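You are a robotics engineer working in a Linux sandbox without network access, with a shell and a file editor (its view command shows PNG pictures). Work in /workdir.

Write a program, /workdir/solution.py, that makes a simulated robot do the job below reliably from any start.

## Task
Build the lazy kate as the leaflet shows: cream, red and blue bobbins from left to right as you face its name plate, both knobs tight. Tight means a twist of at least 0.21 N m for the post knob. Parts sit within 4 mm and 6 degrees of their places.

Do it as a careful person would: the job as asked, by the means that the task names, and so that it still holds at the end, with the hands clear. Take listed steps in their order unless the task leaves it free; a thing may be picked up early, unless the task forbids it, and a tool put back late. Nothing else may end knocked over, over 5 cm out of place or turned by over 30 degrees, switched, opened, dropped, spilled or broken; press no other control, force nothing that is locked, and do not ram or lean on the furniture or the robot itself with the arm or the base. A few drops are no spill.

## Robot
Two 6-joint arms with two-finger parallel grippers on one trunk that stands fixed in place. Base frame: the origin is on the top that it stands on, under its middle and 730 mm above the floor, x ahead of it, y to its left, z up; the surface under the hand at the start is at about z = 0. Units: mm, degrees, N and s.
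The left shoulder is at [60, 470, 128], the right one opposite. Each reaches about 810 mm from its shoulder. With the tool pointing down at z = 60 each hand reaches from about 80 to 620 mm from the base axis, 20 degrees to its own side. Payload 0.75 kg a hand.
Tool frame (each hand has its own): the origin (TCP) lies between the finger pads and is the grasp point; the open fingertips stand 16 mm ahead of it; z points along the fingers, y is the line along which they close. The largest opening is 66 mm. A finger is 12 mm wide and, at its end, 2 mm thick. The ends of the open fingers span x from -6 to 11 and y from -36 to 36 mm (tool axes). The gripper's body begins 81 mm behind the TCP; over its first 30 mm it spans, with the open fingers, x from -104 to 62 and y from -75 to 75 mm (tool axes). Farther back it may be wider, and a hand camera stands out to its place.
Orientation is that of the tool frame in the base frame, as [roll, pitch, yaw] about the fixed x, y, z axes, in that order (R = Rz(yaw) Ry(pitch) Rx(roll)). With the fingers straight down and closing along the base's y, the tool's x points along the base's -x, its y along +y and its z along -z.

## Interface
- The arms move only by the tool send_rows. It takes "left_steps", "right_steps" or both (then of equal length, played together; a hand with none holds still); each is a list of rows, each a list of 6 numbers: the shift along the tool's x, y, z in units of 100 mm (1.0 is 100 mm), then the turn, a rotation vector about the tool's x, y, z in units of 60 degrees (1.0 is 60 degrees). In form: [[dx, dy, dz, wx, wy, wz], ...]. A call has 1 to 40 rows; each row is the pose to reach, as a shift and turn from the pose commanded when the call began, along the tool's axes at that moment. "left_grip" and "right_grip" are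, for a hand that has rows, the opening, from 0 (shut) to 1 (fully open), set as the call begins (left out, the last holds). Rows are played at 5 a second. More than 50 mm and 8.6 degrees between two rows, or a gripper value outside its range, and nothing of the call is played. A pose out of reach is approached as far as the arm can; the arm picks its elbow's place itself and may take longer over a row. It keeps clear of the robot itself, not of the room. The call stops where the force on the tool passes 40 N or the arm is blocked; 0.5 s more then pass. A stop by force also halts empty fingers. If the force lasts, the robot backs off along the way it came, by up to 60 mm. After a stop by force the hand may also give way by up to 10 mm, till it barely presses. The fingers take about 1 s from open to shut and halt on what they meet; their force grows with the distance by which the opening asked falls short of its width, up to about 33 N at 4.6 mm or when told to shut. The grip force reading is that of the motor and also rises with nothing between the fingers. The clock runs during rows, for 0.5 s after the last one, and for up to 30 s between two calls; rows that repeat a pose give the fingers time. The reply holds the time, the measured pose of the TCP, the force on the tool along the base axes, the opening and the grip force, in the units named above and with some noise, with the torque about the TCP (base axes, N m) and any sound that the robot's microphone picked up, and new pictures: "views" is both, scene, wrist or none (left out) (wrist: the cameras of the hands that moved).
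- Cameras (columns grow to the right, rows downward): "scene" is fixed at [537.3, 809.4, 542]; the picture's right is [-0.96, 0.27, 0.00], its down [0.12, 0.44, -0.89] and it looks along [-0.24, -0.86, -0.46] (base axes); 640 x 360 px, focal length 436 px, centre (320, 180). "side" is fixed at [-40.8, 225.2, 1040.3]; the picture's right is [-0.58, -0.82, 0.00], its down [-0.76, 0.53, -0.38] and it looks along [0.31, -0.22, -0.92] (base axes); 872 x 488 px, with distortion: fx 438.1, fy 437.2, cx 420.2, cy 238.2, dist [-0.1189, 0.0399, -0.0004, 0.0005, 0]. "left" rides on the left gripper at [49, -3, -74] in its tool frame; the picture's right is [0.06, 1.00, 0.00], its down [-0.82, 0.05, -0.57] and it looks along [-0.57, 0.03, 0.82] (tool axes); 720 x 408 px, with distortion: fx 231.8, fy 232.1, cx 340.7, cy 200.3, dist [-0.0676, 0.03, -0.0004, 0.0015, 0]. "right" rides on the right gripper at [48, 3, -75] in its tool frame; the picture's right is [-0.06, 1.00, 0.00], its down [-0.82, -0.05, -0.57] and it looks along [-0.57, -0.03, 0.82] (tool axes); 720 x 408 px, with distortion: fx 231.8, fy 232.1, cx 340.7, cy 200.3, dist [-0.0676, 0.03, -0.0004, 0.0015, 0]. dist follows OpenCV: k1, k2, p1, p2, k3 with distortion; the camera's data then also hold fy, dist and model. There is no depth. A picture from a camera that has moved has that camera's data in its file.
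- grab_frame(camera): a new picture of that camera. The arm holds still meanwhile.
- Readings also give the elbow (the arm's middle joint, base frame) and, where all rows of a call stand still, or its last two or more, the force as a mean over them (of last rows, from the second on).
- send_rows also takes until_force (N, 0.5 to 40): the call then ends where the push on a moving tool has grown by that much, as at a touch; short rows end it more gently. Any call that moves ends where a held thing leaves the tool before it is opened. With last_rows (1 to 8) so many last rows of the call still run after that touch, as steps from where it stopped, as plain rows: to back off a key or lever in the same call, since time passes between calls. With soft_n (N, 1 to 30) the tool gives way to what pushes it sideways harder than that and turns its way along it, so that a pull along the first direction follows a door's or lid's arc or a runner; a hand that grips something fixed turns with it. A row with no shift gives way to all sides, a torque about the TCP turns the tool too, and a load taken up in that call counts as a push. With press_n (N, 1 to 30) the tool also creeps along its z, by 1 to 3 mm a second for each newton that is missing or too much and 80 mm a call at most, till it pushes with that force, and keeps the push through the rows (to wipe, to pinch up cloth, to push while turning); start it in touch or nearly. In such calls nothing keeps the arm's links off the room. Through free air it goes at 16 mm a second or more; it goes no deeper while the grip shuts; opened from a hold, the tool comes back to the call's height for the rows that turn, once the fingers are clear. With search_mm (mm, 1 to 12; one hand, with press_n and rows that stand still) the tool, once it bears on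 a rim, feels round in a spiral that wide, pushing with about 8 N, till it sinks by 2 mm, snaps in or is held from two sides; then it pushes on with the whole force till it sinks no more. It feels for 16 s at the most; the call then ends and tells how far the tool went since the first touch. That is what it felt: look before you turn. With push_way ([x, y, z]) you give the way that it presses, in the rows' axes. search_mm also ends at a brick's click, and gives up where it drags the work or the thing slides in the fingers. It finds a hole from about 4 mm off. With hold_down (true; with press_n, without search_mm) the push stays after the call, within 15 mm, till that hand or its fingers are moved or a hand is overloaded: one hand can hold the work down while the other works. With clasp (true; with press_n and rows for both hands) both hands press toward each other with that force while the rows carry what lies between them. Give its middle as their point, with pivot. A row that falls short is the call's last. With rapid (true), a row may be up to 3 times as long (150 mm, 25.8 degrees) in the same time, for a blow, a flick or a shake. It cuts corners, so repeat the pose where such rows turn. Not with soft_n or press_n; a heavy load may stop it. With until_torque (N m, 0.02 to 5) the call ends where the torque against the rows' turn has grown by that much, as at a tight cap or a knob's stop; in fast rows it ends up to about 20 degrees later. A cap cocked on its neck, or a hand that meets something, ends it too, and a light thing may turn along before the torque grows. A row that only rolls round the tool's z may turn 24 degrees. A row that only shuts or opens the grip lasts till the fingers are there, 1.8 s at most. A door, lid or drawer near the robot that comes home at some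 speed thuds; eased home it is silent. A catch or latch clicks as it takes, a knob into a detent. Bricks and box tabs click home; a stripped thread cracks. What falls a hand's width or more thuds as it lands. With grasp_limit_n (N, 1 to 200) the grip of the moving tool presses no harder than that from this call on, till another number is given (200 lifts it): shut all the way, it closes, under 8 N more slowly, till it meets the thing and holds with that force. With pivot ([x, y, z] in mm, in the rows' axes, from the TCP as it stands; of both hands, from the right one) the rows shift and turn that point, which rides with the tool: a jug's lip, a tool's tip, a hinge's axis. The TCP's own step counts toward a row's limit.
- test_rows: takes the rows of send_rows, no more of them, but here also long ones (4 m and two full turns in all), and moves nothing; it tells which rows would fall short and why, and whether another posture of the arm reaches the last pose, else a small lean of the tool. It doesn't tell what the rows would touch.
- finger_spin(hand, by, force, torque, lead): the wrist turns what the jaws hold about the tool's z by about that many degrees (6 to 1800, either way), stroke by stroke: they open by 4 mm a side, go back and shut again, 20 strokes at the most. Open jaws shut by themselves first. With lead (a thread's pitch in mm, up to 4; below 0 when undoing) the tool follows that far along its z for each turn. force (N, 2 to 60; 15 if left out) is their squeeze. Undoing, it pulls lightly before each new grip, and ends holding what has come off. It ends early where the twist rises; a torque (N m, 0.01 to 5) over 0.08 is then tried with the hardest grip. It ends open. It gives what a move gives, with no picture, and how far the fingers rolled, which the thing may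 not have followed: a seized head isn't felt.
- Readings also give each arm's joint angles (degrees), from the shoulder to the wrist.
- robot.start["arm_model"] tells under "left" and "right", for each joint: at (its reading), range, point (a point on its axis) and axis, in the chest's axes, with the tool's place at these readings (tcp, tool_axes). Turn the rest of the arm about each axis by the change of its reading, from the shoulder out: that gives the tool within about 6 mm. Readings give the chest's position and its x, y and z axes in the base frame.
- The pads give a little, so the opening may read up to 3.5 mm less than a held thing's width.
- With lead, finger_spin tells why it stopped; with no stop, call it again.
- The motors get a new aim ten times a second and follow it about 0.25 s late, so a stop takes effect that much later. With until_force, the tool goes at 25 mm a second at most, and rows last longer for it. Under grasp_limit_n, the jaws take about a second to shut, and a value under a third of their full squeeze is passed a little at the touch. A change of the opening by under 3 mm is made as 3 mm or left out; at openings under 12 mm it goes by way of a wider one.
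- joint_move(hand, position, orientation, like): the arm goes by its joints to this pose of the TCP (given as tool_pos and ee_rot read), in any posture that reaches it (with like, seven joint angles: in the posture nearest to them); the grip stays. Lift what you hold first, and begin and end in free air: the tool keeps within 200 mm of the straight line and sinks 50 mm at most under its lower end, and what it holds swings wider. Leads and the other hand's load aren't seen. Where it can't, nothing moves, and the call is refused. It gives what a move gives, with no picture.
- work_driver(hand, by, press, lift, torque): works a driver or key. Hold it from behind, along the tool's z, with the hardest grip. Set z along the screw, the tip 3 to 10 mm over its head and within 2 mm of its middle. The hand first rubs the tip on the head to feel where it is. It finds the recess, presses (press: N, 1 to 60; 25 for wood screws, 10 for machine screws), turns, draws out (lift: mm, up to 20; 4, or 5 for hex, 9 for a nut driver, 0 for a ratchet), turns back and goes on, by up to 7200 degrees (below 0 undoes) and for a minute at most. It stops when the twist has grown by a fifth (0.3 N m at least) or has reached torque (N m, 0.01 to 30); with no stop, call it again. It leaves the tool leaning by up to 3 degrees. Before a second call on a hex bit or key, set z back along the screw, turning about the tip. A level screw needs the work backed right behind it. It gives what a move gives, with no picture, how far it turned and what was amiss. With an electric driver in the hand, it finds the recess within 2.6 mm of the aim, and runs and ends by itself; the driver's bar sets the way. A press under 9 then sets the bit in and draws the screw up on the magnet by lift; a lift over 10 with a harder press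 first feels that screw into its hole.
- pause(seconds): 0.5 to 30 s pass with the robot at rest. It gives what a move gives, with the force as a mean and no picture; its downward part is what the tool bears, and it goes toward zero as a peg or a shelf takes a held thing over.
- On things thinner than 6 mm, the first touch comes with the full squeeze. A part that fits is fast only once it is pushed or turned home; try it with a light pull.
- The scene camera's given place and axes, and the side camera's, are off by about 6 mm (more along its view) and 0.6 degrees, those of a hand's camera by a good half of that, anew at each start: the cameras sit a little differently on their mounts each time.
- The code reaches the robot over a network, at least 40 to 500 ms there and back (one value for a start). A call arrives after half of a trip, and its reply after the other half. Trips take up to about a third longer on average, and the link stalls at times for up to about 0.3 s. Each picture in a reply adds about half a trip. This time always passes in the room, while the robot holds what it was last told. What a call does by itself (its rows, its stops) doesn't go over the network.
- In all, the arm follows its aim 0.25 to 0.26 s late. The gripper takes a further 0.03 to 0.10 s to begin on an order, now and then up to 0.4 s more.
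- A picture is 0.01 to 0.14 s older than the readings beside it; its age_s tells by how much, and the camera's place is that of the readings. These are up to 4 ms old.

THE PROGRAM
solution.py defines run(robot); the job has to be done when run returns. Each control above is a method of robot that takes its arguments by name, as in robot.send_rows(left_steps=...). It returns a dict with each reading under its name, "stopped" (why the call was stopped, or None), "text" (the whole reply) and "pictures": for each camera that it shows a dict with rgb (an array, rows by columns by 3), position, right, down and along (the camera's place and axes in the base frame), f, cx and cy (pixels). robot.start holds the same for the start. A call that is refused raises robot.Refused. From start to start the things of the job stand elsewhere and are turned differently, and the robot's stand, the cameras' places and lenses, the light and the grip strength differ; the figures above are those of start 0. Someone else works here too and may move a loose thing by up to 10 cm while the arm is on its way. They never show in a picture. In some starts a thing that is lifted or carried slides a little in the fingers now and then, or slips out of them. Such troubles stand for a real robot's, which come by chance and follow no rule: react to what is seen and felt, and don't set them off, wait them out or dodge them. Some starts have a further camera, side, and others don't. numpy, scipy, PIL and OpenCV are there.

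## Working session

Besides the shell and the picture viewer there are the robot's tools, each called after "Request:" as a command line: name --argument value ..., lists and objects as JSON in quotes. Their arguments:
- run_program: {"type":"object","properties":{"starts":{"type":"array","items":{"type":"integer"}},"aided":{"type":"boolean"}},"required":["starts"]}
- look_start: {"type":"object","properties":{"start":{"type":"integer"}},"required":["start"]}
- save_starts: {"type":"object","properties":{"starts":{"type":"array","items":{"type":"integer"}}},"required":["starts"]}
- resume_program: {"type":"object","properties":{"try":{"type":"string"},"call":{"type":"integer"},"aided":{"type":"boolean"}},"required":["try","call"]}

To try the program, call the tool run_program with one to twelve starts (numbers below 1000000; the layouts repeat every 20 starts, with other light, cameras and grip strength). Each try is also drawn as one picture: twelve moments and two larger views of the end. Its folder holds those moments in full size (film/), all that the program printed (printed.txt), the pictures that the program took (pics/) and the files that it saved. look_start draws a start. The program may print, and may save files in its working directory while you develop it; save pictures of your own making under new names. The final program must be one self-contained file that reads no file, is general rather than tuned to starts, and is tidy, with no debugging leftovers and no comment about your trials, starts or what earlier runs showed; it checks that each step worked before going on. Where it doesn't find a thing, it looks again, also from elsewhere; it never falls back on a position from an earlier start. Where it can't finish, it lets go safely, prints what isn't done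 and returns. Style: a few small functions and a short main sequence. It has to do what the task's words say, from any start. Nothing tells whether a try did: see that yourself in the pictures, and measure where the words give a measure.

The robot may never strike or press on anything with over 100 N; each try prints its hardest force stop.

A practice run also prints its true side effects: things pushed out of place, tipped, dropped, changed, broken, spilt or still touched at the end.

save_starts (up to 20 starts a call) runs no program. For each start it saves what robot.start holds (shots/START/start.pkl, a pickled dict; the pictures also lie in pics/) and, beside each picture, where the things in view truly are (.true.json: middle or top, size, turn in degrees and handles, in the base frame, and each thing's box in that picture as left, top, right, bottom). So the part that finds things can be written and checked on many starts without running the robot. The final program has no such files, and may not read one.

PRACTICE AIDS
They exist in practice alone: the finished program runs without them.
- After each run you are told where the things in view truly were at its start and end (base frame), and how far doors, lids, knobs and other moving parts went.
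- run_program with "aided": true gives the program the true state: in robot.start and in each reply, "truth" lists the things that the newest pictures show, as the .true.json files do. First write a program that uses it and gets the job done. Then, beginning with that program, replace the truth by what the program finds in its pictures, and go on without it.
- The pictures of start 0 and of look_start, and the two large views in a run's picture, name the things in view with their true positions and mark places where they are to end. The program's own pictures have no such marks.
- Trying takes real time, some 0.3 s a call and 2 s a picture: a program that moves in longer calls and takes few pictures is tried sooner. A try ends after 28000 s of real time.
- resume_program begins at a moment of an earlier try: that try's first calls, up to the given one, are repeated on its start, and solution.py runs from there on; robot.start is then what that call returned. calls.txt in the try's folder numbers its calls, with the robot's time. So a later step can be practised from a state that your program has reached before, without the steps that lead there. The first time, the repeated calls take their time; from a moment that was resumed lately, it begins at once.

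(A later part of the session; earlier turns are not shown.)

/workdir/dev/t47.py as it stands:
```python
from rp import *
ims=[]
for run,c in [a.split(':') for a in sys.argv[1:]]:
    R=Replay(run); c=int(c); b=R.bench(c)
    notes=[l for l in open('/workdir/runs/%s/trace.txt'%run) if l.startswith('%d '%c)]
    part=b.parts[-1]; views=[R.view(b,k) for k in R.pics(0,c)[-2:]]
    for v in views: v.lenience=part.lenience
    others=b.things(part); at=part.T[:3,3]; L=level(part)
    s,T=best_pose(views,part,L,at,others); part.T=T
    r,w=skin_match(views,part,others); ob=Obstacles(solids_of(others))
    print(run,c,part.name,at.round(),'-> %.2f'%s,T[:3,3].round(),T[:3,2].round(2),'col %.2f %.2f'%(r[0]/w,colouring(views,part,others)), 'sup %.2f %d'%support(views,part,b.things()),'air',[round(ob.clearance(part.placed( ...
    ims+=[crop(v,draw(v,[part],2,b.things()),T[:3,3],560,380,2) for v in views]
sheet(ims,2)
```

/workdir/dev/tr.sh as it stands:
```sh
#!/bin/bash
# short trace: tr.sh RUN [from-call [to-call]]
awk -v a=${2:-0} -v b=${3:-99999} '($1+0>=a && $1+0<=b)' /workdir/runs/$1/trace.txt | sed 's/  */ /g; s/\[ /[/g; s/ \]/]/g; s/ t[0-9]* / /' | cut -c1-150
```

```bash
cd /workdir/dev; ./tr.sh 023_start120 60 | grep -v "measure\|sink\|watch" | cut -c1-100 | tail -16; echo; ./tr.sh 023_start135 290 | cut -c1-100 | tail -22; echo; ./tr.sh 023_start131 47 | grep -v "measure\|sink\|watch"| cut -c1-110 | head -70
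```

```text
111 confirm rod 0.76 98 [-0. 0. -0.3 0. 0.2 -0.4]
115 grip [0.5 0.4 0.3] [0.5 0.4 0.3] 6.70
154 seated 0.77 [-1.1 -1.3 -1.5 1.4 -1.1 -0.] []
158 PLAN rod restage right 6.83 [381.4 -28.2 12.4] [470.8 -38.8 13.]
160 confirm rod 0.85 79 [-1. 2. 2.4 -0.4 0.5 -0.1]
165 grip [0.7 -0.4 -1.] [0.7 -0.4 -1.] 0.00
165 TROUBLE the rod is not in the right hand
184 closer rod 0.54 [377.7 -26.5 12.9] -0.01
184 found rod 0.88 [377.7 -26.5 12.9] 0.01
184 PLAN rod restage right 7.64 [377.7 -26.5 12.9] [470.8 -38.8 13.]
186 confirm rod 0.40 80 [-0.1 0.8 0.3 -1.3 0. 0.]
190 grip [-0.1 0.1 -1.6] [-0.1 0.1 -1.6] 0.00
190 TROUBLE the rod is not in the right hand
209 closer rod 0.54 [376.9 -27.1 12.6] -0.01
209 found rod 0.91 [376.9 -27.1 12.6] 0.01
209 LOST a rod lies where no hand can grip it

292 grip [-0.2 0.2 -0.6] [-0.2 0.2 -0.6] 54.00
296 INJECT cream bobbin [291.6 124.6 334.9] 0.00
296 TROUBLE injected drop
318 closer cream bobbin 0.08 [265.3 213.3 35.1] -0.07
396 closer cream bobbin 0.20 [265.6 213.7 36.8] 0.01
396 LOST a cream bobbin is nowhere to be seen

47 plate [151.1 116.8 131.1] [-25.8 -31.1] [45.6 -47.8] 57 54
47 PLAN rail pick_up left 0.55 [440.3 99.9 21.8] [307.5 70.3 159.5]
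47 PLAN rod pick_up right 0.17 [399.4 -274.8 85.6] [307.1 142.3 93.]
49 confirm rod 0.69 103 [-0.1 0.2 -0.4 0.2 0.1 -0.3]
53 grip [-1.1 0.9 -1.6] [-1.1 0.9 -1.6] 6.50
63 INJECT rod [310. 139.4 119.9] 0.00
63 TROUBLE injected drop
74 seated 0.08 [0.3 1.7 0.6 -0.6 0.3 -0.] []
74 stuck 0.09 [310.3 140.2 92.8]
90 closer rod 0.70 [325.7 240.3 39.] -0.35
90 found rod 0.67 [325.7 240.3 39.] 0.35
90 PLAN rod pick_up right 0.07 [398.6 -214.5 85.8] [307.3 141.9 93.]
92 confirm rod 0.82 102 [0.1 -0.1 -0.2 0. 0. 0.8]
96 grip [0.9 -0. -0.6] [0.9 -0. -0.6] 6.50
100 INJECT rod [400.6 -220. 262.1] 0.00
100 TROUBLE injected drop
155 closer rod 0.38 [250.4 -582.3 3.1] 0.01
155 found rod 0.48 [250.4 -582.3 3.1] 0.01
155 PLAN rod pick_up right 0.07 [398.8 -154.6 85.9] [307.3 141.9 93.]
157 confirm rod 0.70 100 [-0.5 -0.2 0. -0. 0.3 -0.2]
162 grip [3.9 -6.7 -4.2] [3.4 -7.8 -3.9] 6.30
165 INJECT rod [391.9 -148. 128.] 0.00
165 TROUBLE injected drop
178 found rod 0.75 [396.4 -155.5 85.7] 1.00
178 PLAN rod pick_up right 0.21 [396.4 -155.5 85.7] [307.3 141.9 93.]
180 confirm rod 0.62 96 [-0.2 -0.3 0.1 -0. -0.1 -0.]
185 grip [5. -8.5 -8.7] [7. -10.4 -7.1] 6.70
186 TROUBLE the rod does not go into its place
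194 PLAN rod pick_up right 0.07 [470.6 -109. 85.9] [307.2 141.8 93.]
196 confirm rod 0.35 103 [1.8 -4.1 0. 2.3 1.3 -0.2]
200 grip [0.2 0.9 -0.8] [0.2 0.9 -0.8] 0.00
200 TROUBLE the rod is not in the right hand
218 closer rod 0.06 [510.3 -107.8 71.] 0.74
260 closer rod 0.18 [239.6 -566.3 32.8] -0.44
266 closer rod 0.31 [409.6 -581.1 3.2] 0.00
266 found rod 0.33 [409.6 -581.1 3.2] 0.00
266 PLAN rod pick_up left 3.24 [325.7 240.3 39.] [307.2 141.8 93.]
268 confirm rod 0.70 111 [0.6 2.1 -0.2 -2. 0.6 -0.6]
272 grip [0.1 0.1 -2.9] [0.1 0.1 -2.9] 6.70
289 seated 0.79 [-0.3 0.7 -0.2 -0. -0. -0.] []
293 PLAN rod restage right 3.49 [250.4 -582.3 3.1] [209.3 -230.5 13.]
295 confirm rod 0.34 106 [0.3 -0.4 -0.4 0.2 0.3 -0.2]
300 grip [-2.8 -3.4 -0.5] [-2.8 -3.4 -0.6] 0.00
300 TROUBLE the rod is not in the right hand
326 closer rod 0.26 [296.3 -581.4 4.] -0.02
333 closer rod 0.34 [243.9 -582. 3.8] -0.03
333 found rod 0.35 [243.9 -582. 3.8] 0.03
333 PLAN rod pick_up right 7.74 [243.9 -582. 3.8] [307.7 70.1 93.]
335 confirm rod 0.45 106 [0.1 -0.4 -0.4 0.1 0.7 -0.5]
341 grip [-5.7 -8. -4.9] [-3.9 -7.7 -1.7] 0.00
341 TROUBLE the rod is not in the right hand
359 closer rod 0.45 [245.6 -581.4 4.5] 0.02
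359 found rod 0.31 [245.6 -581.4 4.5] 0.02
359 PLAN rod pick_up right 7.73 [245.6 -581.4 4.5] [307.7 70.1 93.]
361 confirm rod 0.46 104 [-0.3 -0.6 -0.6 0.1 0.6 -0.5]
367 grip [-6.2 -9. -2.8] [-6.1 -7.8 -1.1] 0.00
367 TROUBLE the rod is not in the right hand
388 closer rod 0.35 [238.6 -581.9 3.7] -0.02
388 found rod 0.37 [238.6 -581.9 3.7] 0.02
388 PLAN rod pick_up right 7.88 [238.6 -581.9 3.7] [307.7 70.1 93.]
390 confirm rod 0.51 98 [0.3 -0.7 -0.6 0.2 0.7 -0.5]
396 grip [-5.8 -9.2 -3.] [-5.4 -9.1 -1.6] 0.00
396 TROUBLE the rod is not in the right hand
414 closer rod 0.37 [304.3 -579.6 6.7] 0.02
414 found rod 0.39 [304.3 -579.6 6.7] 0.02
414 PLAN rod pick_up right 6.75 [304.3 -579.6 6.7] [307.7 70.1 93.]
416 confirm rod 0.44 113 [0.5 -0.9 -0.9 0.3 0.4 -0.3]
422 grip [-3.7 -8.1 -4.4] [-2.5 -7.6 -1.1] 0.00
422 TROUBLE the rod is not in the right hand
444 closer rod 0.36 [197.6 -582.7 3.4] -0.01
```

```bash
cd /workdir/dev; export OMP_NUM_THREADS=1; python3 t47.py 023_start135:318 023_start135:396 023_start120:184; ./tr.sh 023_start129 436 | grep -v "stroke\|regrip\|watch" | cut -c1-135 | head -60
```

```text
023_start135 318 cream bobbin [265. 213.  35.] -> 0.12 [265. 214.  38.] [0.87 0.5  0.  ] col 0.13 0.23 sup 0.52 305 air [np.float64(0.6), np.float64(1.2)] 2
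023_start135 396 whorl [305. -52.  48.] -> 0.00 [305. -52.  47.] [0. 0. 1.] col 0.73 1.00 sup 0.51 10 air [np.float64(-4.1), np.float64(-0.2)] 0
023_start120 184 rod [378. -26.  13.] -> 0.53 [378. -27.  13.] [ 0.01  1.   -0.01] col 0.75 1.00 sup 0.50 285 air [np.float64(-0.5), np.float64(-0.5)] 2
440 INJECT rail [316.7 19.9 205.9] 0.00
440 TROUBLE injected drop
441 TROUBLE the right arm cannot move there in a straight line
480 found rail 0.79 [405.7 19.1 19.8] 1.00
480 PLAN rail pick_up left 1.72 [405.7 19.1 19.8] [308. 18.3 159.5]
482 confirm rail 0.97 194 [-0.1 0. -0.3 0.1 -1.6 0.]
488 grip [0. -1.5 -5.3] [-1.9 1. -2.7] 25.40
496 measure 0.89 1 [-0.6 0.4 -1.5 1. -1. -0.1] base [0. -0. 0.] 0.99
502 measure 0.93 1 [0.6 -0.5 2.5 -0.3 0. -0.1] base [-0.1 0. -0.] 0.99
507 measure 0.94 1 [-0.1 0.3 0.1 -0. -0. 0.] base [0.1 -0. -0.] 0.97
508 sink 181.50 [-1.2 -0.5 2.6 -0.2 -0. 0.1]
509 sink 179.00 [-0.6 -0.9 1.5 -0.2 -0.2 0.2]
511 measure 0.93 1 [0. 0.1 -0.1 -0. 0.3 -0.1] base [-0. 0. 0.] 0.97
511 ends [180.9 179.9]
512 sink 168.50 [-1.1 0.2 -1. 0.2 -0. -0.1]
513 sink 156.50 [-0.8 -1.2 3.4 -0.3 -0.2 -0.1]
517 seated 0.87 [-0.6 0.2 -0.1 -0.1 0.1 -0.] [array([1.9, 135.8]), array([0.4, -131.5])]
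521 PLAN knob pick_up left 0.08 [263.9 353.7 17.3] [308.1 150.3 175.5]
523 confirm knob 0.76 61 [0.1 -0.1 -0.2 -0.7 1.4 -0.]
527 grip [-0.7 -0.1 -1.7] [-0.7 -0.1 -1.7] 26.80
531 INJECT knob [308. 268.9 161.] 0.00
531 TROUBLE injected drop
545 found knob 0.77 [315.9 268.3 17.7] 1.00
545 PLAN knob pick_up left 0.04 [315.9 268.3 17.7] [308.1 150.3 175.5]
547 confirm knob 0.76 64 [0.1 -0.1 -0.1 -0.1 0.2 -0.1]
551 grip [-0.4 -0.1 -1.5] [-0.4 -0.1 -1.5] 26.60
557 measure 0.83 1 [0.3 -0.7 0.8 1.3 1.4 -0.1] base [-0.2 -0.2 0.] 0.99
561 measure 0.77 1 [-0.1 1.1 -1. -0.3 0.1 0.1] base [-0.1 -0.4 -0.] 0.99
566 measure 0.75 1 [0.1 -1.1 0.2 -0.4 -0. 0.] base [0.1 -0.2 -0.] 0.99
567 on stud [2. -2.6 12.3]
569 started [1.2 -1.6 5.7]
636 tighten [20. 22. 21.1 23.9 29. 28. 32.1 30. 34.1 35.1] 4.00 26.60 [0. -1.1 -0.3] [5.1 -0.7 14.]
640 seated 0.65 [0. 0.8 -1. 0.1 -0.1 0.] [array([0.9, 1.3])]
642 PLAN knob restage right 1.54 [223. -64.1 16.8] [207.7 -101.5 18.]
645 confirm knob 0.59 76 [0.1 0.2 1.4 1.7 -0.8 -0.2]
648 grip [0.1 1.2 1.2] [0.1 1.2 1.2] 24.80
651 measure 0.71 1 [2.2 -0.6 -0.5 -1.1 -4.4 -0.1] base [0.1 1. -0.1] 0.96
658 PLAN knob pick_up right 0.30 [207.7 -101.5 18.] [307.6 -113.5 175.5]
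661 confirm knob 0.69 66 [0.2 1.6 -0.2 -0.7 -0.7 -0.3]
665 grip [0.7 0.1 -0.3] [0.7 0.1 -0.3] 26.30
671 measure 0.68 1 [2.1 0.9 -0.6 -0.8 0.7 0.] base [0.2 0.2 -0.] 0.98
676 measure 0.62 11 [-0.2 -0.2 -0.5 0.1 -0.1 -0.] base [0. 0.2 0.] 0.98
679 measure 0.68 1 [-0.2 -0.1 0.2 -0.1 0.1 0.] base [-0. 0. -0.] 0.98
680 on stud [-2. -0. 6.1]
682 started [-3.5 0.8 5.7]
746 tighten [12.9 16.9 17. 17. 20. 24. 25. 27. 27. 33. 34.] 2.09 26.80 [0.4 0.1 1.7] [4.5 -1.8 10.7]
750 seated 0.67 [-0.7 0.6 0.9 0.1 -0.1 0.] [array([-0.1, -1.9])]
```

View /tmp/a.png

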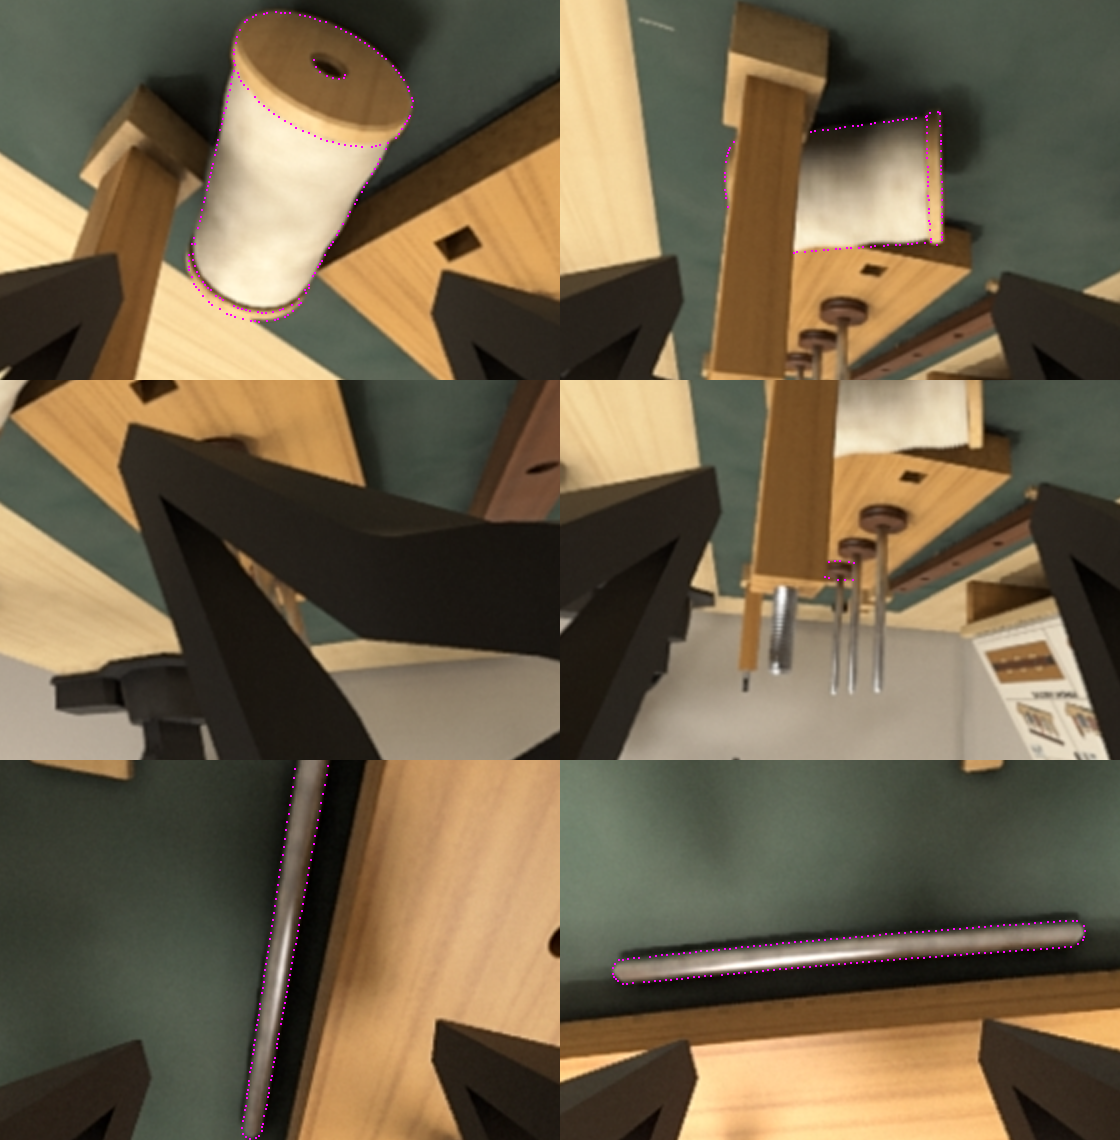

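```bash
cd /workdir/dev; wc -l src/*; cat build.py; cat m1.py; cat src/10_geometry.py src/20_kit.py
```

```text
  202 src/10_geometry.py
  174 src/20_kit.py
  198 src/30_arm.py
  266 src/40_vision.py
  124 src/45_finding.py
  242 src/50_bench.py
  141 src/60_plan.py
  327 src/70_work.py
  112 src/80_job.py
 1786 total
import sys
from devlib import source
upto = int(sys.argv[2]) if len(sys.argv) > 2 else 99
open('/workdir/solution.py', 'w').write(source(upto) + open('/workdir/dev/logwrap.py').read() + open('/workdir/dev/' + sys.argv[1]).read())
ROBOT = []
def say(*a):
    if isinstance(a[0], str) and a[0] == 'begin': return ROBOT.append(a[1])
    t = ' '.join('%.2f' % x if isinstance(x, float) else str(np.round(x, 1)) if isinstance(x, np.ndarray) else str(x) for x in a)
    r = ROBOT[0]; r.trace.append('%d t%.0f %s' % (len(r.log) - 1, r.now(), t))
    if len(ROBOT) > 1: r.note(**{'state': state(ROBOT[1])})
def state(b):
    return dict(board=b.board.T, base=b.base.T, arms=[dict(error=a.error, green=a.green, sag=a.sag.copy(), way=a.way.copy(), aim=a.aim.copy(), grip=a.grip, load=b.parts.index(a.load) if a.load in b.parts else None) for a in b.arms],
                parts=[(p.name, p.T, p.fitted) for p in b.parts])
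def main(robot):
    ROBOT.append(robot)
    job(robot)
"""Build the lazy kate with two arms.

The hand cameras first survey the kit board; fitting the board's and the base's edges in those
pictures calibrates both arms.  Every part is then found by its colour, gripped, measured in the
hand by both cameras, fitted, and looked at again where it should sit.

Poses are 4x4 matrices in the base frame, in mm and degrees.
"""
import copy
import heapq
import itertools
from collections import namedtuple
from contextlib import suppress

import cv2
import numpy as np
from numpy.linalg import inv, norm
from scipy.linalg import block_diag
from scipy.spatial import ConvexHull
from scipy.spatial.transform import Rotation

X, Y, Z = np.eye(3)
RAD = np.pi / 180


class Trouble(Exception):
    """A step did not work out."""


class Lost(Exception):
    """The job cannot go on."""


# ---------------------------------------------------------------- geometry

def turn(vector):
    return cv2.Rodrigues(np.array(vector, float) * RAD)[0]


def turn_of(R):
    return Rotation.from_matrix(R).as_rotvec(degrees=True)


def pose(place=(0, 0, 0), R=np.eye(3)):
    T = np.eye(4)
    T[:3, :3], T[:3, 3] = R, place
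    return T


def apply(T, points):
    return np.asarray(points) @ T[:3, :3].T + T[:3, 3]


def nudge(T, by):
    """T shifted by by[:3] and turned about its own origin by by[3:], in base axes."""
    return pose(T[:3, 3] + by[:3], turn(by[3:]) @ T[:3, :3])


def gap(A, B):
    """The nudge that takes B to A."""
    return np.r_[A[:3, 3] - B[:3, 3], turn_of(A[:3, :3] @ B[:3, :3].T)]


def shifted(T, by):
    return pose(T[:3, 3] + by, T[:3, :3])


def at_height(T, z):
    return shifted(T, Z * (z - T[2, 3]))


def heading_of(way):
    return np.arctan2(way[1], way[0]) / RAD


def pointing(heading, tilt):
    """Tool axes with the fingers tilted from straight down toward a heading."""
    return turn(Z * heading) @ turn(-Y * tilt) @ np.diag([-1., 1, -1])


class Solid:
    """A convex body.  Each row of edges: point, tangent, the two faces' normals, way inward."""

    def __init__(self, corners, colour=None, step=2.0):
        self.corners, self.colour = np.array(corners, float), colour
        hull = ConvexHull(self.corners)
        self.planes = np.unique(hull.equations.round(5), axis=0)
        self.middle = self.corners.mean(0)
        self.radius = norm(self.corners - self.middle, axis=1).max()
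        rows = []
        for face, others in enumerate(hull.neighbors):
            for k, other in enumerate(others):
                n1, n2 = hull.equations[face, :3], hull.equations[other, :3]
                if other > face and n1 @ n2 < 0.9999:
                    a, b = self.corners[np.delete(hull.simplices[face], k)]
                    count = int(norm(b - a) / step) + 1
                    rows += [np.r_[a + (b - a) * (i + 0.5) / count, (b - a) / norm(b - a), n1, n2, -n1 - n2]
                             for i in range(count)]
        self.edges = np.array(rows)
        cells = np.unique((self.edges[:, :3] / (3 * step)).round(), axis=0, return_index=True)[1]
        self.frame = np.vstack([self.corners, self.edges[cells, :3]])

    def patches(self, area):
        """Rows of a point and its normal, strewn over the surface, one for so many square mm."""
        hull = ConvexHull(self.corners)
        a, b, c = self.corners[hull.simplices.T]
        count = np.arange(int(hull.area / area) + 1) + 0.5
        face = np.searchsorted(np.cumsum(norm(np.cross(b - a, c - a), axis=1)), count / len(count) * 2 * hull.area)
        u, v = np.sqrt(count * 0.7548777 % 1)[:, None], (count * 0.5698403 % 1)[:, None]
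        return np.c_[a[face] * (1 - u) + u * (b[face] * v + c[face] * (1 - v)), hull.equations[face, :3]]

    def distance(self, points):
        return (points @ self.planes[:, :3].T + self.planes[:, 3]).max(-1)

    def hides(self, eye, points, slack):
        """Whether the lines from the eye to the points pass through this solid."""
        near = self.planes[:, :3] @ eye + self.planes[:, 3] + slack
        far = points @ self.planes[:, :3].T + self.planes[:, 3] + slack
        cross = near / np.where(near == far, 1e-9, near - far)
        enter = np.where((near > 0) & (far <= 0), cross, 0).max(1)
        leave = np.where((near <= 0) & (far > 0), cross, 1).min(1)
        return (enter < leave) & ~((near > 0) & (far > 0)).any(1)


def box(xs, ys, zs, colour=None, step=2.0):
    return Solid(list(itertools.product(xs, ys, zs)), colour, step)


def block(width, zs, colour=None, at=(0, 0)):
    half = np.array([-width, width]) / 2
    return box(at[0] + half, at[1] + half, zs, colour)


def turned(profile, colour=None, sides=24, step=2.0):
    """A solid of revolution about z from (diameter, z) pairs."""
    angles = np.arange(sides) * 2 * np.pi / sides
    return Solid([(d / 2 * np.cos(a), d / 2 * np.sin(a), z) for d, z in profile for a in angles], colour, step)


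def hole(width, y, z, up=1, square=False):
    """Edge rows for the mouth of a hole in a face that looks up or down."""
    if square:
        outs = np.repeat([X, Y, -X, -Y], 5, axis=0)
        slide = np.tile(np.linspace(-0.3, 0.3, 5), 4) * width
    else:
        outs = np.array([turn(Z * a) @ X for a in range(0, 360, 24)])
        slide = np.zeros(len(outs))
    return np.array([np.r_[out * width / 2 + np.cross(Z, out) * s + (0, y, z), np.cross(Z, out), Z * up, Z * up, out]
                     for out, s in zip(outs, slide)])


class Thing:
    """Solids that move together, with the holes that can be seen in the first of them."""

    def __init__(self, name, solids, holes=(), T=np.eye(4)):
        self.name, self.solids, self.T = name, solids, T
        sets = [(solids[0], rows) for rows in holes] + [(solid, solid.edges) for solid in solids]
        self.edges = np.vstack([rows for _, rows in sets])
        self.colours = np.concatenate([[solid.colour or ''] * len(rows) for solid, rows in sets])

    def placed(self, T=None):
        return [(solid, self.T if T is None else T) for solid in self.solids]


def solids_of(things):
    return [pair for thing in things for pair in thing.placed()]


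class Obstacles:
    """A list of (solid, pose), made ready for many questions."""

    def __init__(self, placed):
        self.placed = [(solid, inv(T), apply(T, solid.frame)) for solid, T in placed]
        self.low = np.array([frame.min(0) for _, _, frame in self.placed]).reshape(-1, 3)
        self.high = np.array([frame.max(0) for _, _, frame in self.placed]).reshape(-1, 3)

    def clearance(self, movers, enough=15.0):
        """The least distance from these (solid, pose) pairs, counted up to `enough`."""
        least = enough
        for a, A in movers:
            corners = apply(A, a.corners)
            apart = np.maximum(self.low - corners.max(0), corners.min(0) - self.high).max(1)
            for k in np.flatnonzero(apart < max(least, 0)):
                b, back, frame = self.placed[k]
                distance = min(b.distance(apply(back @ A, a.frame)).min(), a.distance(apply(inv(A), frame)).min())
                least = min(least, max(distance, apart[k]) if apart[k] > 0 else distance)
        return least


def hidden(eye, points, placed, slack=0.4):
    """Which points lie behind one of the (solid, pose) pairs."""
    covered = np.zeros(len(points), bool)
    rays = (points - eye) / norm(points - eye, axis=1)[:, None]
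    for solid, T in placed:
        toward = apply(T, solid.middle) - eye
        near = np.flatnonzero(~covered & (toward @ toward - np.maximum(rays @ toward, 0) ** 2 < (solid.radius + 4) ** 2))
        if len(near):
            back = inv(T)
            covered[near] = solid.hides(apply(back, eye), apply(back, points[near]), slack)
    return covered


# ---------------------------------------------------------------- the kit

SURE, CLEAR = 0.45, 0.65        # the share of its outline at which a thing counts as seen, and as seen beyond doubt
BOARD_TOP, BASE_TOP = 9.0, 42.0
ROD_HOLES, POST_HOLES = (72, 0, -72), (132, -132)      # from left to right, facing the name plate
STEPS = ([('rod', y) for y in ROD_HOLES] + [('whorl', y) for y in ROD_HOLES]
         + list(zip(('cream bobbin', 'red bobbin', 'blue bobbin'), ROD_HOLES))
         + [('post', y) for y in POST_HOLES] + [('rail', 0)] + [('knob', y) for y in POST_HOLES])
STANDS = {'rod': [(60, y, 86) for y in (-225, -285, -345)], 'post': [(-110, y, 90.5) for y in (230, -230)]}
BASE_ON_BOARD = pose((-30, 0, 0))
UPRIGHT, ON_SIDE, UPSIDE_DOWN = np.eye(3), turn(Y * 90), turn(X * 180)


def make_board():
    solids = [box((-165, 165), (-440, 440), (8.4, BOARD_TOP), 'green', 5), box((-164, 164), (-439, 439), (-20, 8.5), step=5)]
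    solids += [block(28, (BOARD_TOP, 37), 'wood', at) for at in STANDS['rod']]
    solids += [block(34, (BOARD_TOP, 33), 'wood', at) for at in STANDS['post']]
    solids += [box((83, 107), (y - 5, y + 5), (BOARD_TOP, 15)) for y in (100, -100)]
    return Thing('board', solids)


def make_base():
    holes = [hole(8.4, y, BASE_TOP) for y in ROD_HOLES] + [hole(15, y, BASE_TOP, square=True) for y in POST_HOLES]
    return Thing('base', [box((-55, 55), (-155, 155), (17, BASE_TOP), 'wood')], holes)


def make_easel():
    """The leaflet's stand behind the board, in the board's frame."""
    leaflet = Solid([(x, y, z) for y in (-220, 220) for x, z in ((178, 66), (178, 88), (378, 352), (420, 352), (420, 66))], step=8)
    return Thing('easel', [leaflet] + [box((191, 420), (y - 14, y + 14), (0, 66), step=8) for y in (200, -200)])


def make_foot(shoulder):
    profiles = [(242, 0), (242, 25)], [(170, 25), (170, 80), (140, 173)]
    return [Solid(turned(profile).corners + shoulder * (1, 1, 0), step=5) for profile in profiles]


def make_room(shoulders):
    """The table top, the robot's trunk, the feet of its arms, and walls that may stand at the table's ends."""
    trunk = [turned([(125, 0), (125, 120)], step=8), turned([(70, 120), (70, 900)], step=12)]
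    feet = [solid for shoulder in shoulders for solid in make_foot(shoulder)]
    walls = [box((-400, 800), (side * 615, side * 700), (0, 900), step=100) for side in (-1, 1)]
    return Thing('room', [box((-100, 800), (-700, 700), (-50, 0), step=100)] + trunk + feet + walls)


def grasp(tilt, height, pad, cost=0.0, heading=0):
    """A tool pose in a part's frame: the point `pad` (tool x, z) lies on the part's axis at that height."""
    return pose(Z * height, pointing(heading, tilt)) @ pose((-pad[0], 0, -pad[1])), cost


def tip_grasps(tilts, height, heading=0):
    """Grasps with the very fingertips, for flat things."""
    return [grasp(tilt, height, (4 + np.clip(tilt / 10, -4, 4), 14.5), abs(tilt - 20) / 40, heading) for tilt in tilts]


def lying_grasps(heights, depth):
    """Grasps for a long thing on its side, at these places along it."""
    return [grasp(tilt, height, (4, depth), abs(tilt - 90) / 40 + abs(height) / 40) for tilt in (50, 70, 90, 110, 130) for height in heights]


class Part(Thing):
    """A loose part, with its origin in its middle and z along its holes or its length."""

    rests = (UPRIGHT,)          # ways in which it can lie
    leans = ()                  # further turns from these in which it may be found
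    spins = range(0, 360, 15)   # turns about z that leave it alike
    reversible = True           # whether it is alike upside down
    spare_grasps = []           # further grasps, only for setting it down elsewhere or another way up
    onto = None                 # the kind of part that it is put onto
    sure = SURE                 # the support at which it counts as seen
    slopes = (50, 70)           # how steeply it is best looked at
    drops = (0,)                # how far above its seat it may be let go
    lenience = 0.0              # how far its edges count from nearby where their colour seems wrong
    width = seat = entry = 0.0  # where it is gripped; heights of its middle in place, and as it starts to go on

    def __init__(self, name, colour, solids, holes=()):
        super().__init__(name, solids, holes)
        self.colour, self.views = colour, []
        self.fitted = self.seen_twice = False
        self.corners = np.vstack([solid.corners for solid in solids])
        self.skin = np.vstack([solid.patches(self.width / 3) for solid in solids if solid.colour in (colour, 'brass')])
        self.skin_colours = np.full(len(self.skin), colour)

    def straighten(self):
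        """Choose among its alike poses the one with z, and then x, pointing most upward."""
        if self.reversible and self.T[2, 2] < 0:
            self.T = self.T @ pose(R=UPSIDE_DOWN)
        if len(self.spins) > 4:
            self.T = self.T @ pose(R=turn(Z * np.arctan2(self.T[2, 1], self.T[2, 0]) / RAD))

    def alike(self, T):
        flips = (UPRIGHT, UPSIDE_DOWN) if self.reversible else (UPRIGHT,)
        return [T @ pose(R=flip @ turn(Z * spin)) for flip in flips for spin in self.spins]

    def as_gripped(self):
        """The poses that it may have once the fingers have shut on it, each with a cost."""
        return [(up, shifted(T, Z * up)) for T in self.alike(self.T) for up in (0, 1.5)]


class Rod(Part):
    width, seat, entry, rests, leans = 8.0, 93.0, 119.0, (ON_SIDE,), [Y * angle for angle in (-24, -12, 12, 24)]
    sure = 0.3
    grasps = [grasp(tilt, 50, (4, depth), abs(tilt - 35) / 40 + (depth - 4) / 4) for tilt in (20, 35, 50, 65) for depth in (4, 15.5)]
    spare_grasps = lying_grasps((0, 35, 65), 15.5)

    def __init__(self):
        super().__init__('rod', 'steel', [turned([(5, -77), (8, -75), (8, 75), (5, 77)], 'steel', 16)])
        self.colour = self.skin_colours[:] = 'gleam'


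class Whorl(Part):
    width, seat, entry, onto, drops = 35.5, 47.0, 175.0, 'rod', (6, 20, 35, 50, 65)
    leans = (X * 25, X * -25, Y * 25, Y * -25)
    grasps = tip_grasps((-20, 0, 15, 30, 40, 48), -2)

    def __init__(self):
        super().__init__('whorl', 'brown', [turned([(35.5, -5), (35.5, 5)], 'brown')], [hole(10, 0, 5 * s, s) for s in (1, -1)])


class Bobbin(Part):
    width, seat, entry, onto, rests, drops = 55.0, 98.0, 216.0, 'rod', (UPRIGHT, ON_SIDE), (0, 15, 30)
    slopes = (35, 50)
    grasps = [grasp(tilt, 22, (4, 6), abs(tilt - 40) / 40) for tilt in (15, 30, 45, 60, 72)]
    spare_grasps = lying_grasps((0, 30), 12)

    def __init__(self, colour):
        solids = [turned([(55.2, 41 * s), (55.2, 46 * s)], 'wood') for s in (1, -1)] + [turned([(52.8, -41), (52.8, 41)], colour)]
        super().__init__(colour + ' bobbin', colour, solids, [hole(10, 0, 46 * s, s) for s in (1, -1)])


class Post(Part):
    width, seat, entry, rests = 22.0, 100.0, 121.5, (ON_SIDE,)
    leans = [Y * angle for angle in (-14, 14, 166, 180, 194)]
    spins, reversible = (0, 90, 180, 270), False
    grasps = [grasp(tilt, 38, (4, depth), abs(tilt - 25) / 40 + (depth - 4) / 4) for tilt in (-20, 0, 15, 30, 45, 60) for depth in (4, 9)]
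    spare_grasps = lying_grasps((-48, -20, 10, 42), 14)

    def __init__(self):
        tenon = Solid([(x * w, y * w, z) for w, z in ((7.2, -58), (7.2, -77.5), (5.7, -79.5)) for x in (-1, 1) for y in (-1, 1)], 'wood')
        super().__init__('post', 'wood', [block(21.8, (-58, 52.5), 'wood'), tenon, turned([(8, 52.5), (8, 79.5)], 'steel', 16)])


class Rail(Part):
    width, seat, entry, onto, spins = 26.0, 159.5, 186.5, 'post', (0, 180)
    leans = [Y * angle for angle in (-40, -20, 20, 40, 90)]
    grasps = tip_grasps((0, 10, 20, 30, 40), -3, 90)
    spare_grasps = [(shifted(G, Y * y), cost + abs(y) / 40) for G, cost in grasps for y in (-126, -70, 70, 126)]

    def __init__(self):
        holes = [hole(10.2 if y in ROD_HOLES else 9.3, y, 7 * s, s) for y in ROD_HOLES + POST_HOLES for s in (1, -1)]
        super().__init__('rail', 'brown', [box((-13, 13), (-150, 150), (-7, 7), 'brown')], holes)

    def as_gripped(self):
        """A steep rail is gripped across its corners; a hand that leans sideways tips a flat one over an edge."""
        if 0.4 < abs(self.T[2, 0]) < 0.85:
            return [(0, T) for T in self.alike(self.T @ pose(R=turn(Y * 28 * np.sign(self.T[2, 0]))))]
        tipped = [(abs(roll) / 6, pose((np.sign(roll) * 13, 0, -7), turn(Y * roll)) @ pose((np.sign(roll) * -13, 0, 7)))
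                  for roll in (0, 6, -6, 11, -11)]
        return [(cost, T) for cost, tip in tipped for T in self.alike(self.T @ tip)]


class Knob(Part):
    width, seat, entry, onto, reversible, lenience = 27.0, 175.5, 188.5, 'post', False, 0.25
    leans = [turn(Z * heading) @ X * tilt for tilt in (30, 60, 90) for heading in range(0, 360, 45)] + [X * 180]
    grasps = [grasp(0, -5, (0, 16))]
    spare_grasps = [grasp(tilt, 3, (4, depth), abs(abs(tilt - 90) - 45) / 40 + (depth - 10) / 4)
                    for tilt in (-35, 0, 25, 45, 55, 90, 125, 135, 145, -135) for depth in (10, 13.5)]

    def __init__(self):
        solids = [turned([(27, -3), (27, 9)], 'black'), turned([(14.5, -9), (14.5, -3)], 'brass', 16)]
        super().__init__('knob', 'black', solids, [hole(13.5, 0, 9), hole(14.7, 0, -3, -1)])
        self.skin_colours[norm(self.skin[:, :2], axis=1) < 7.3] = 'brass'
```

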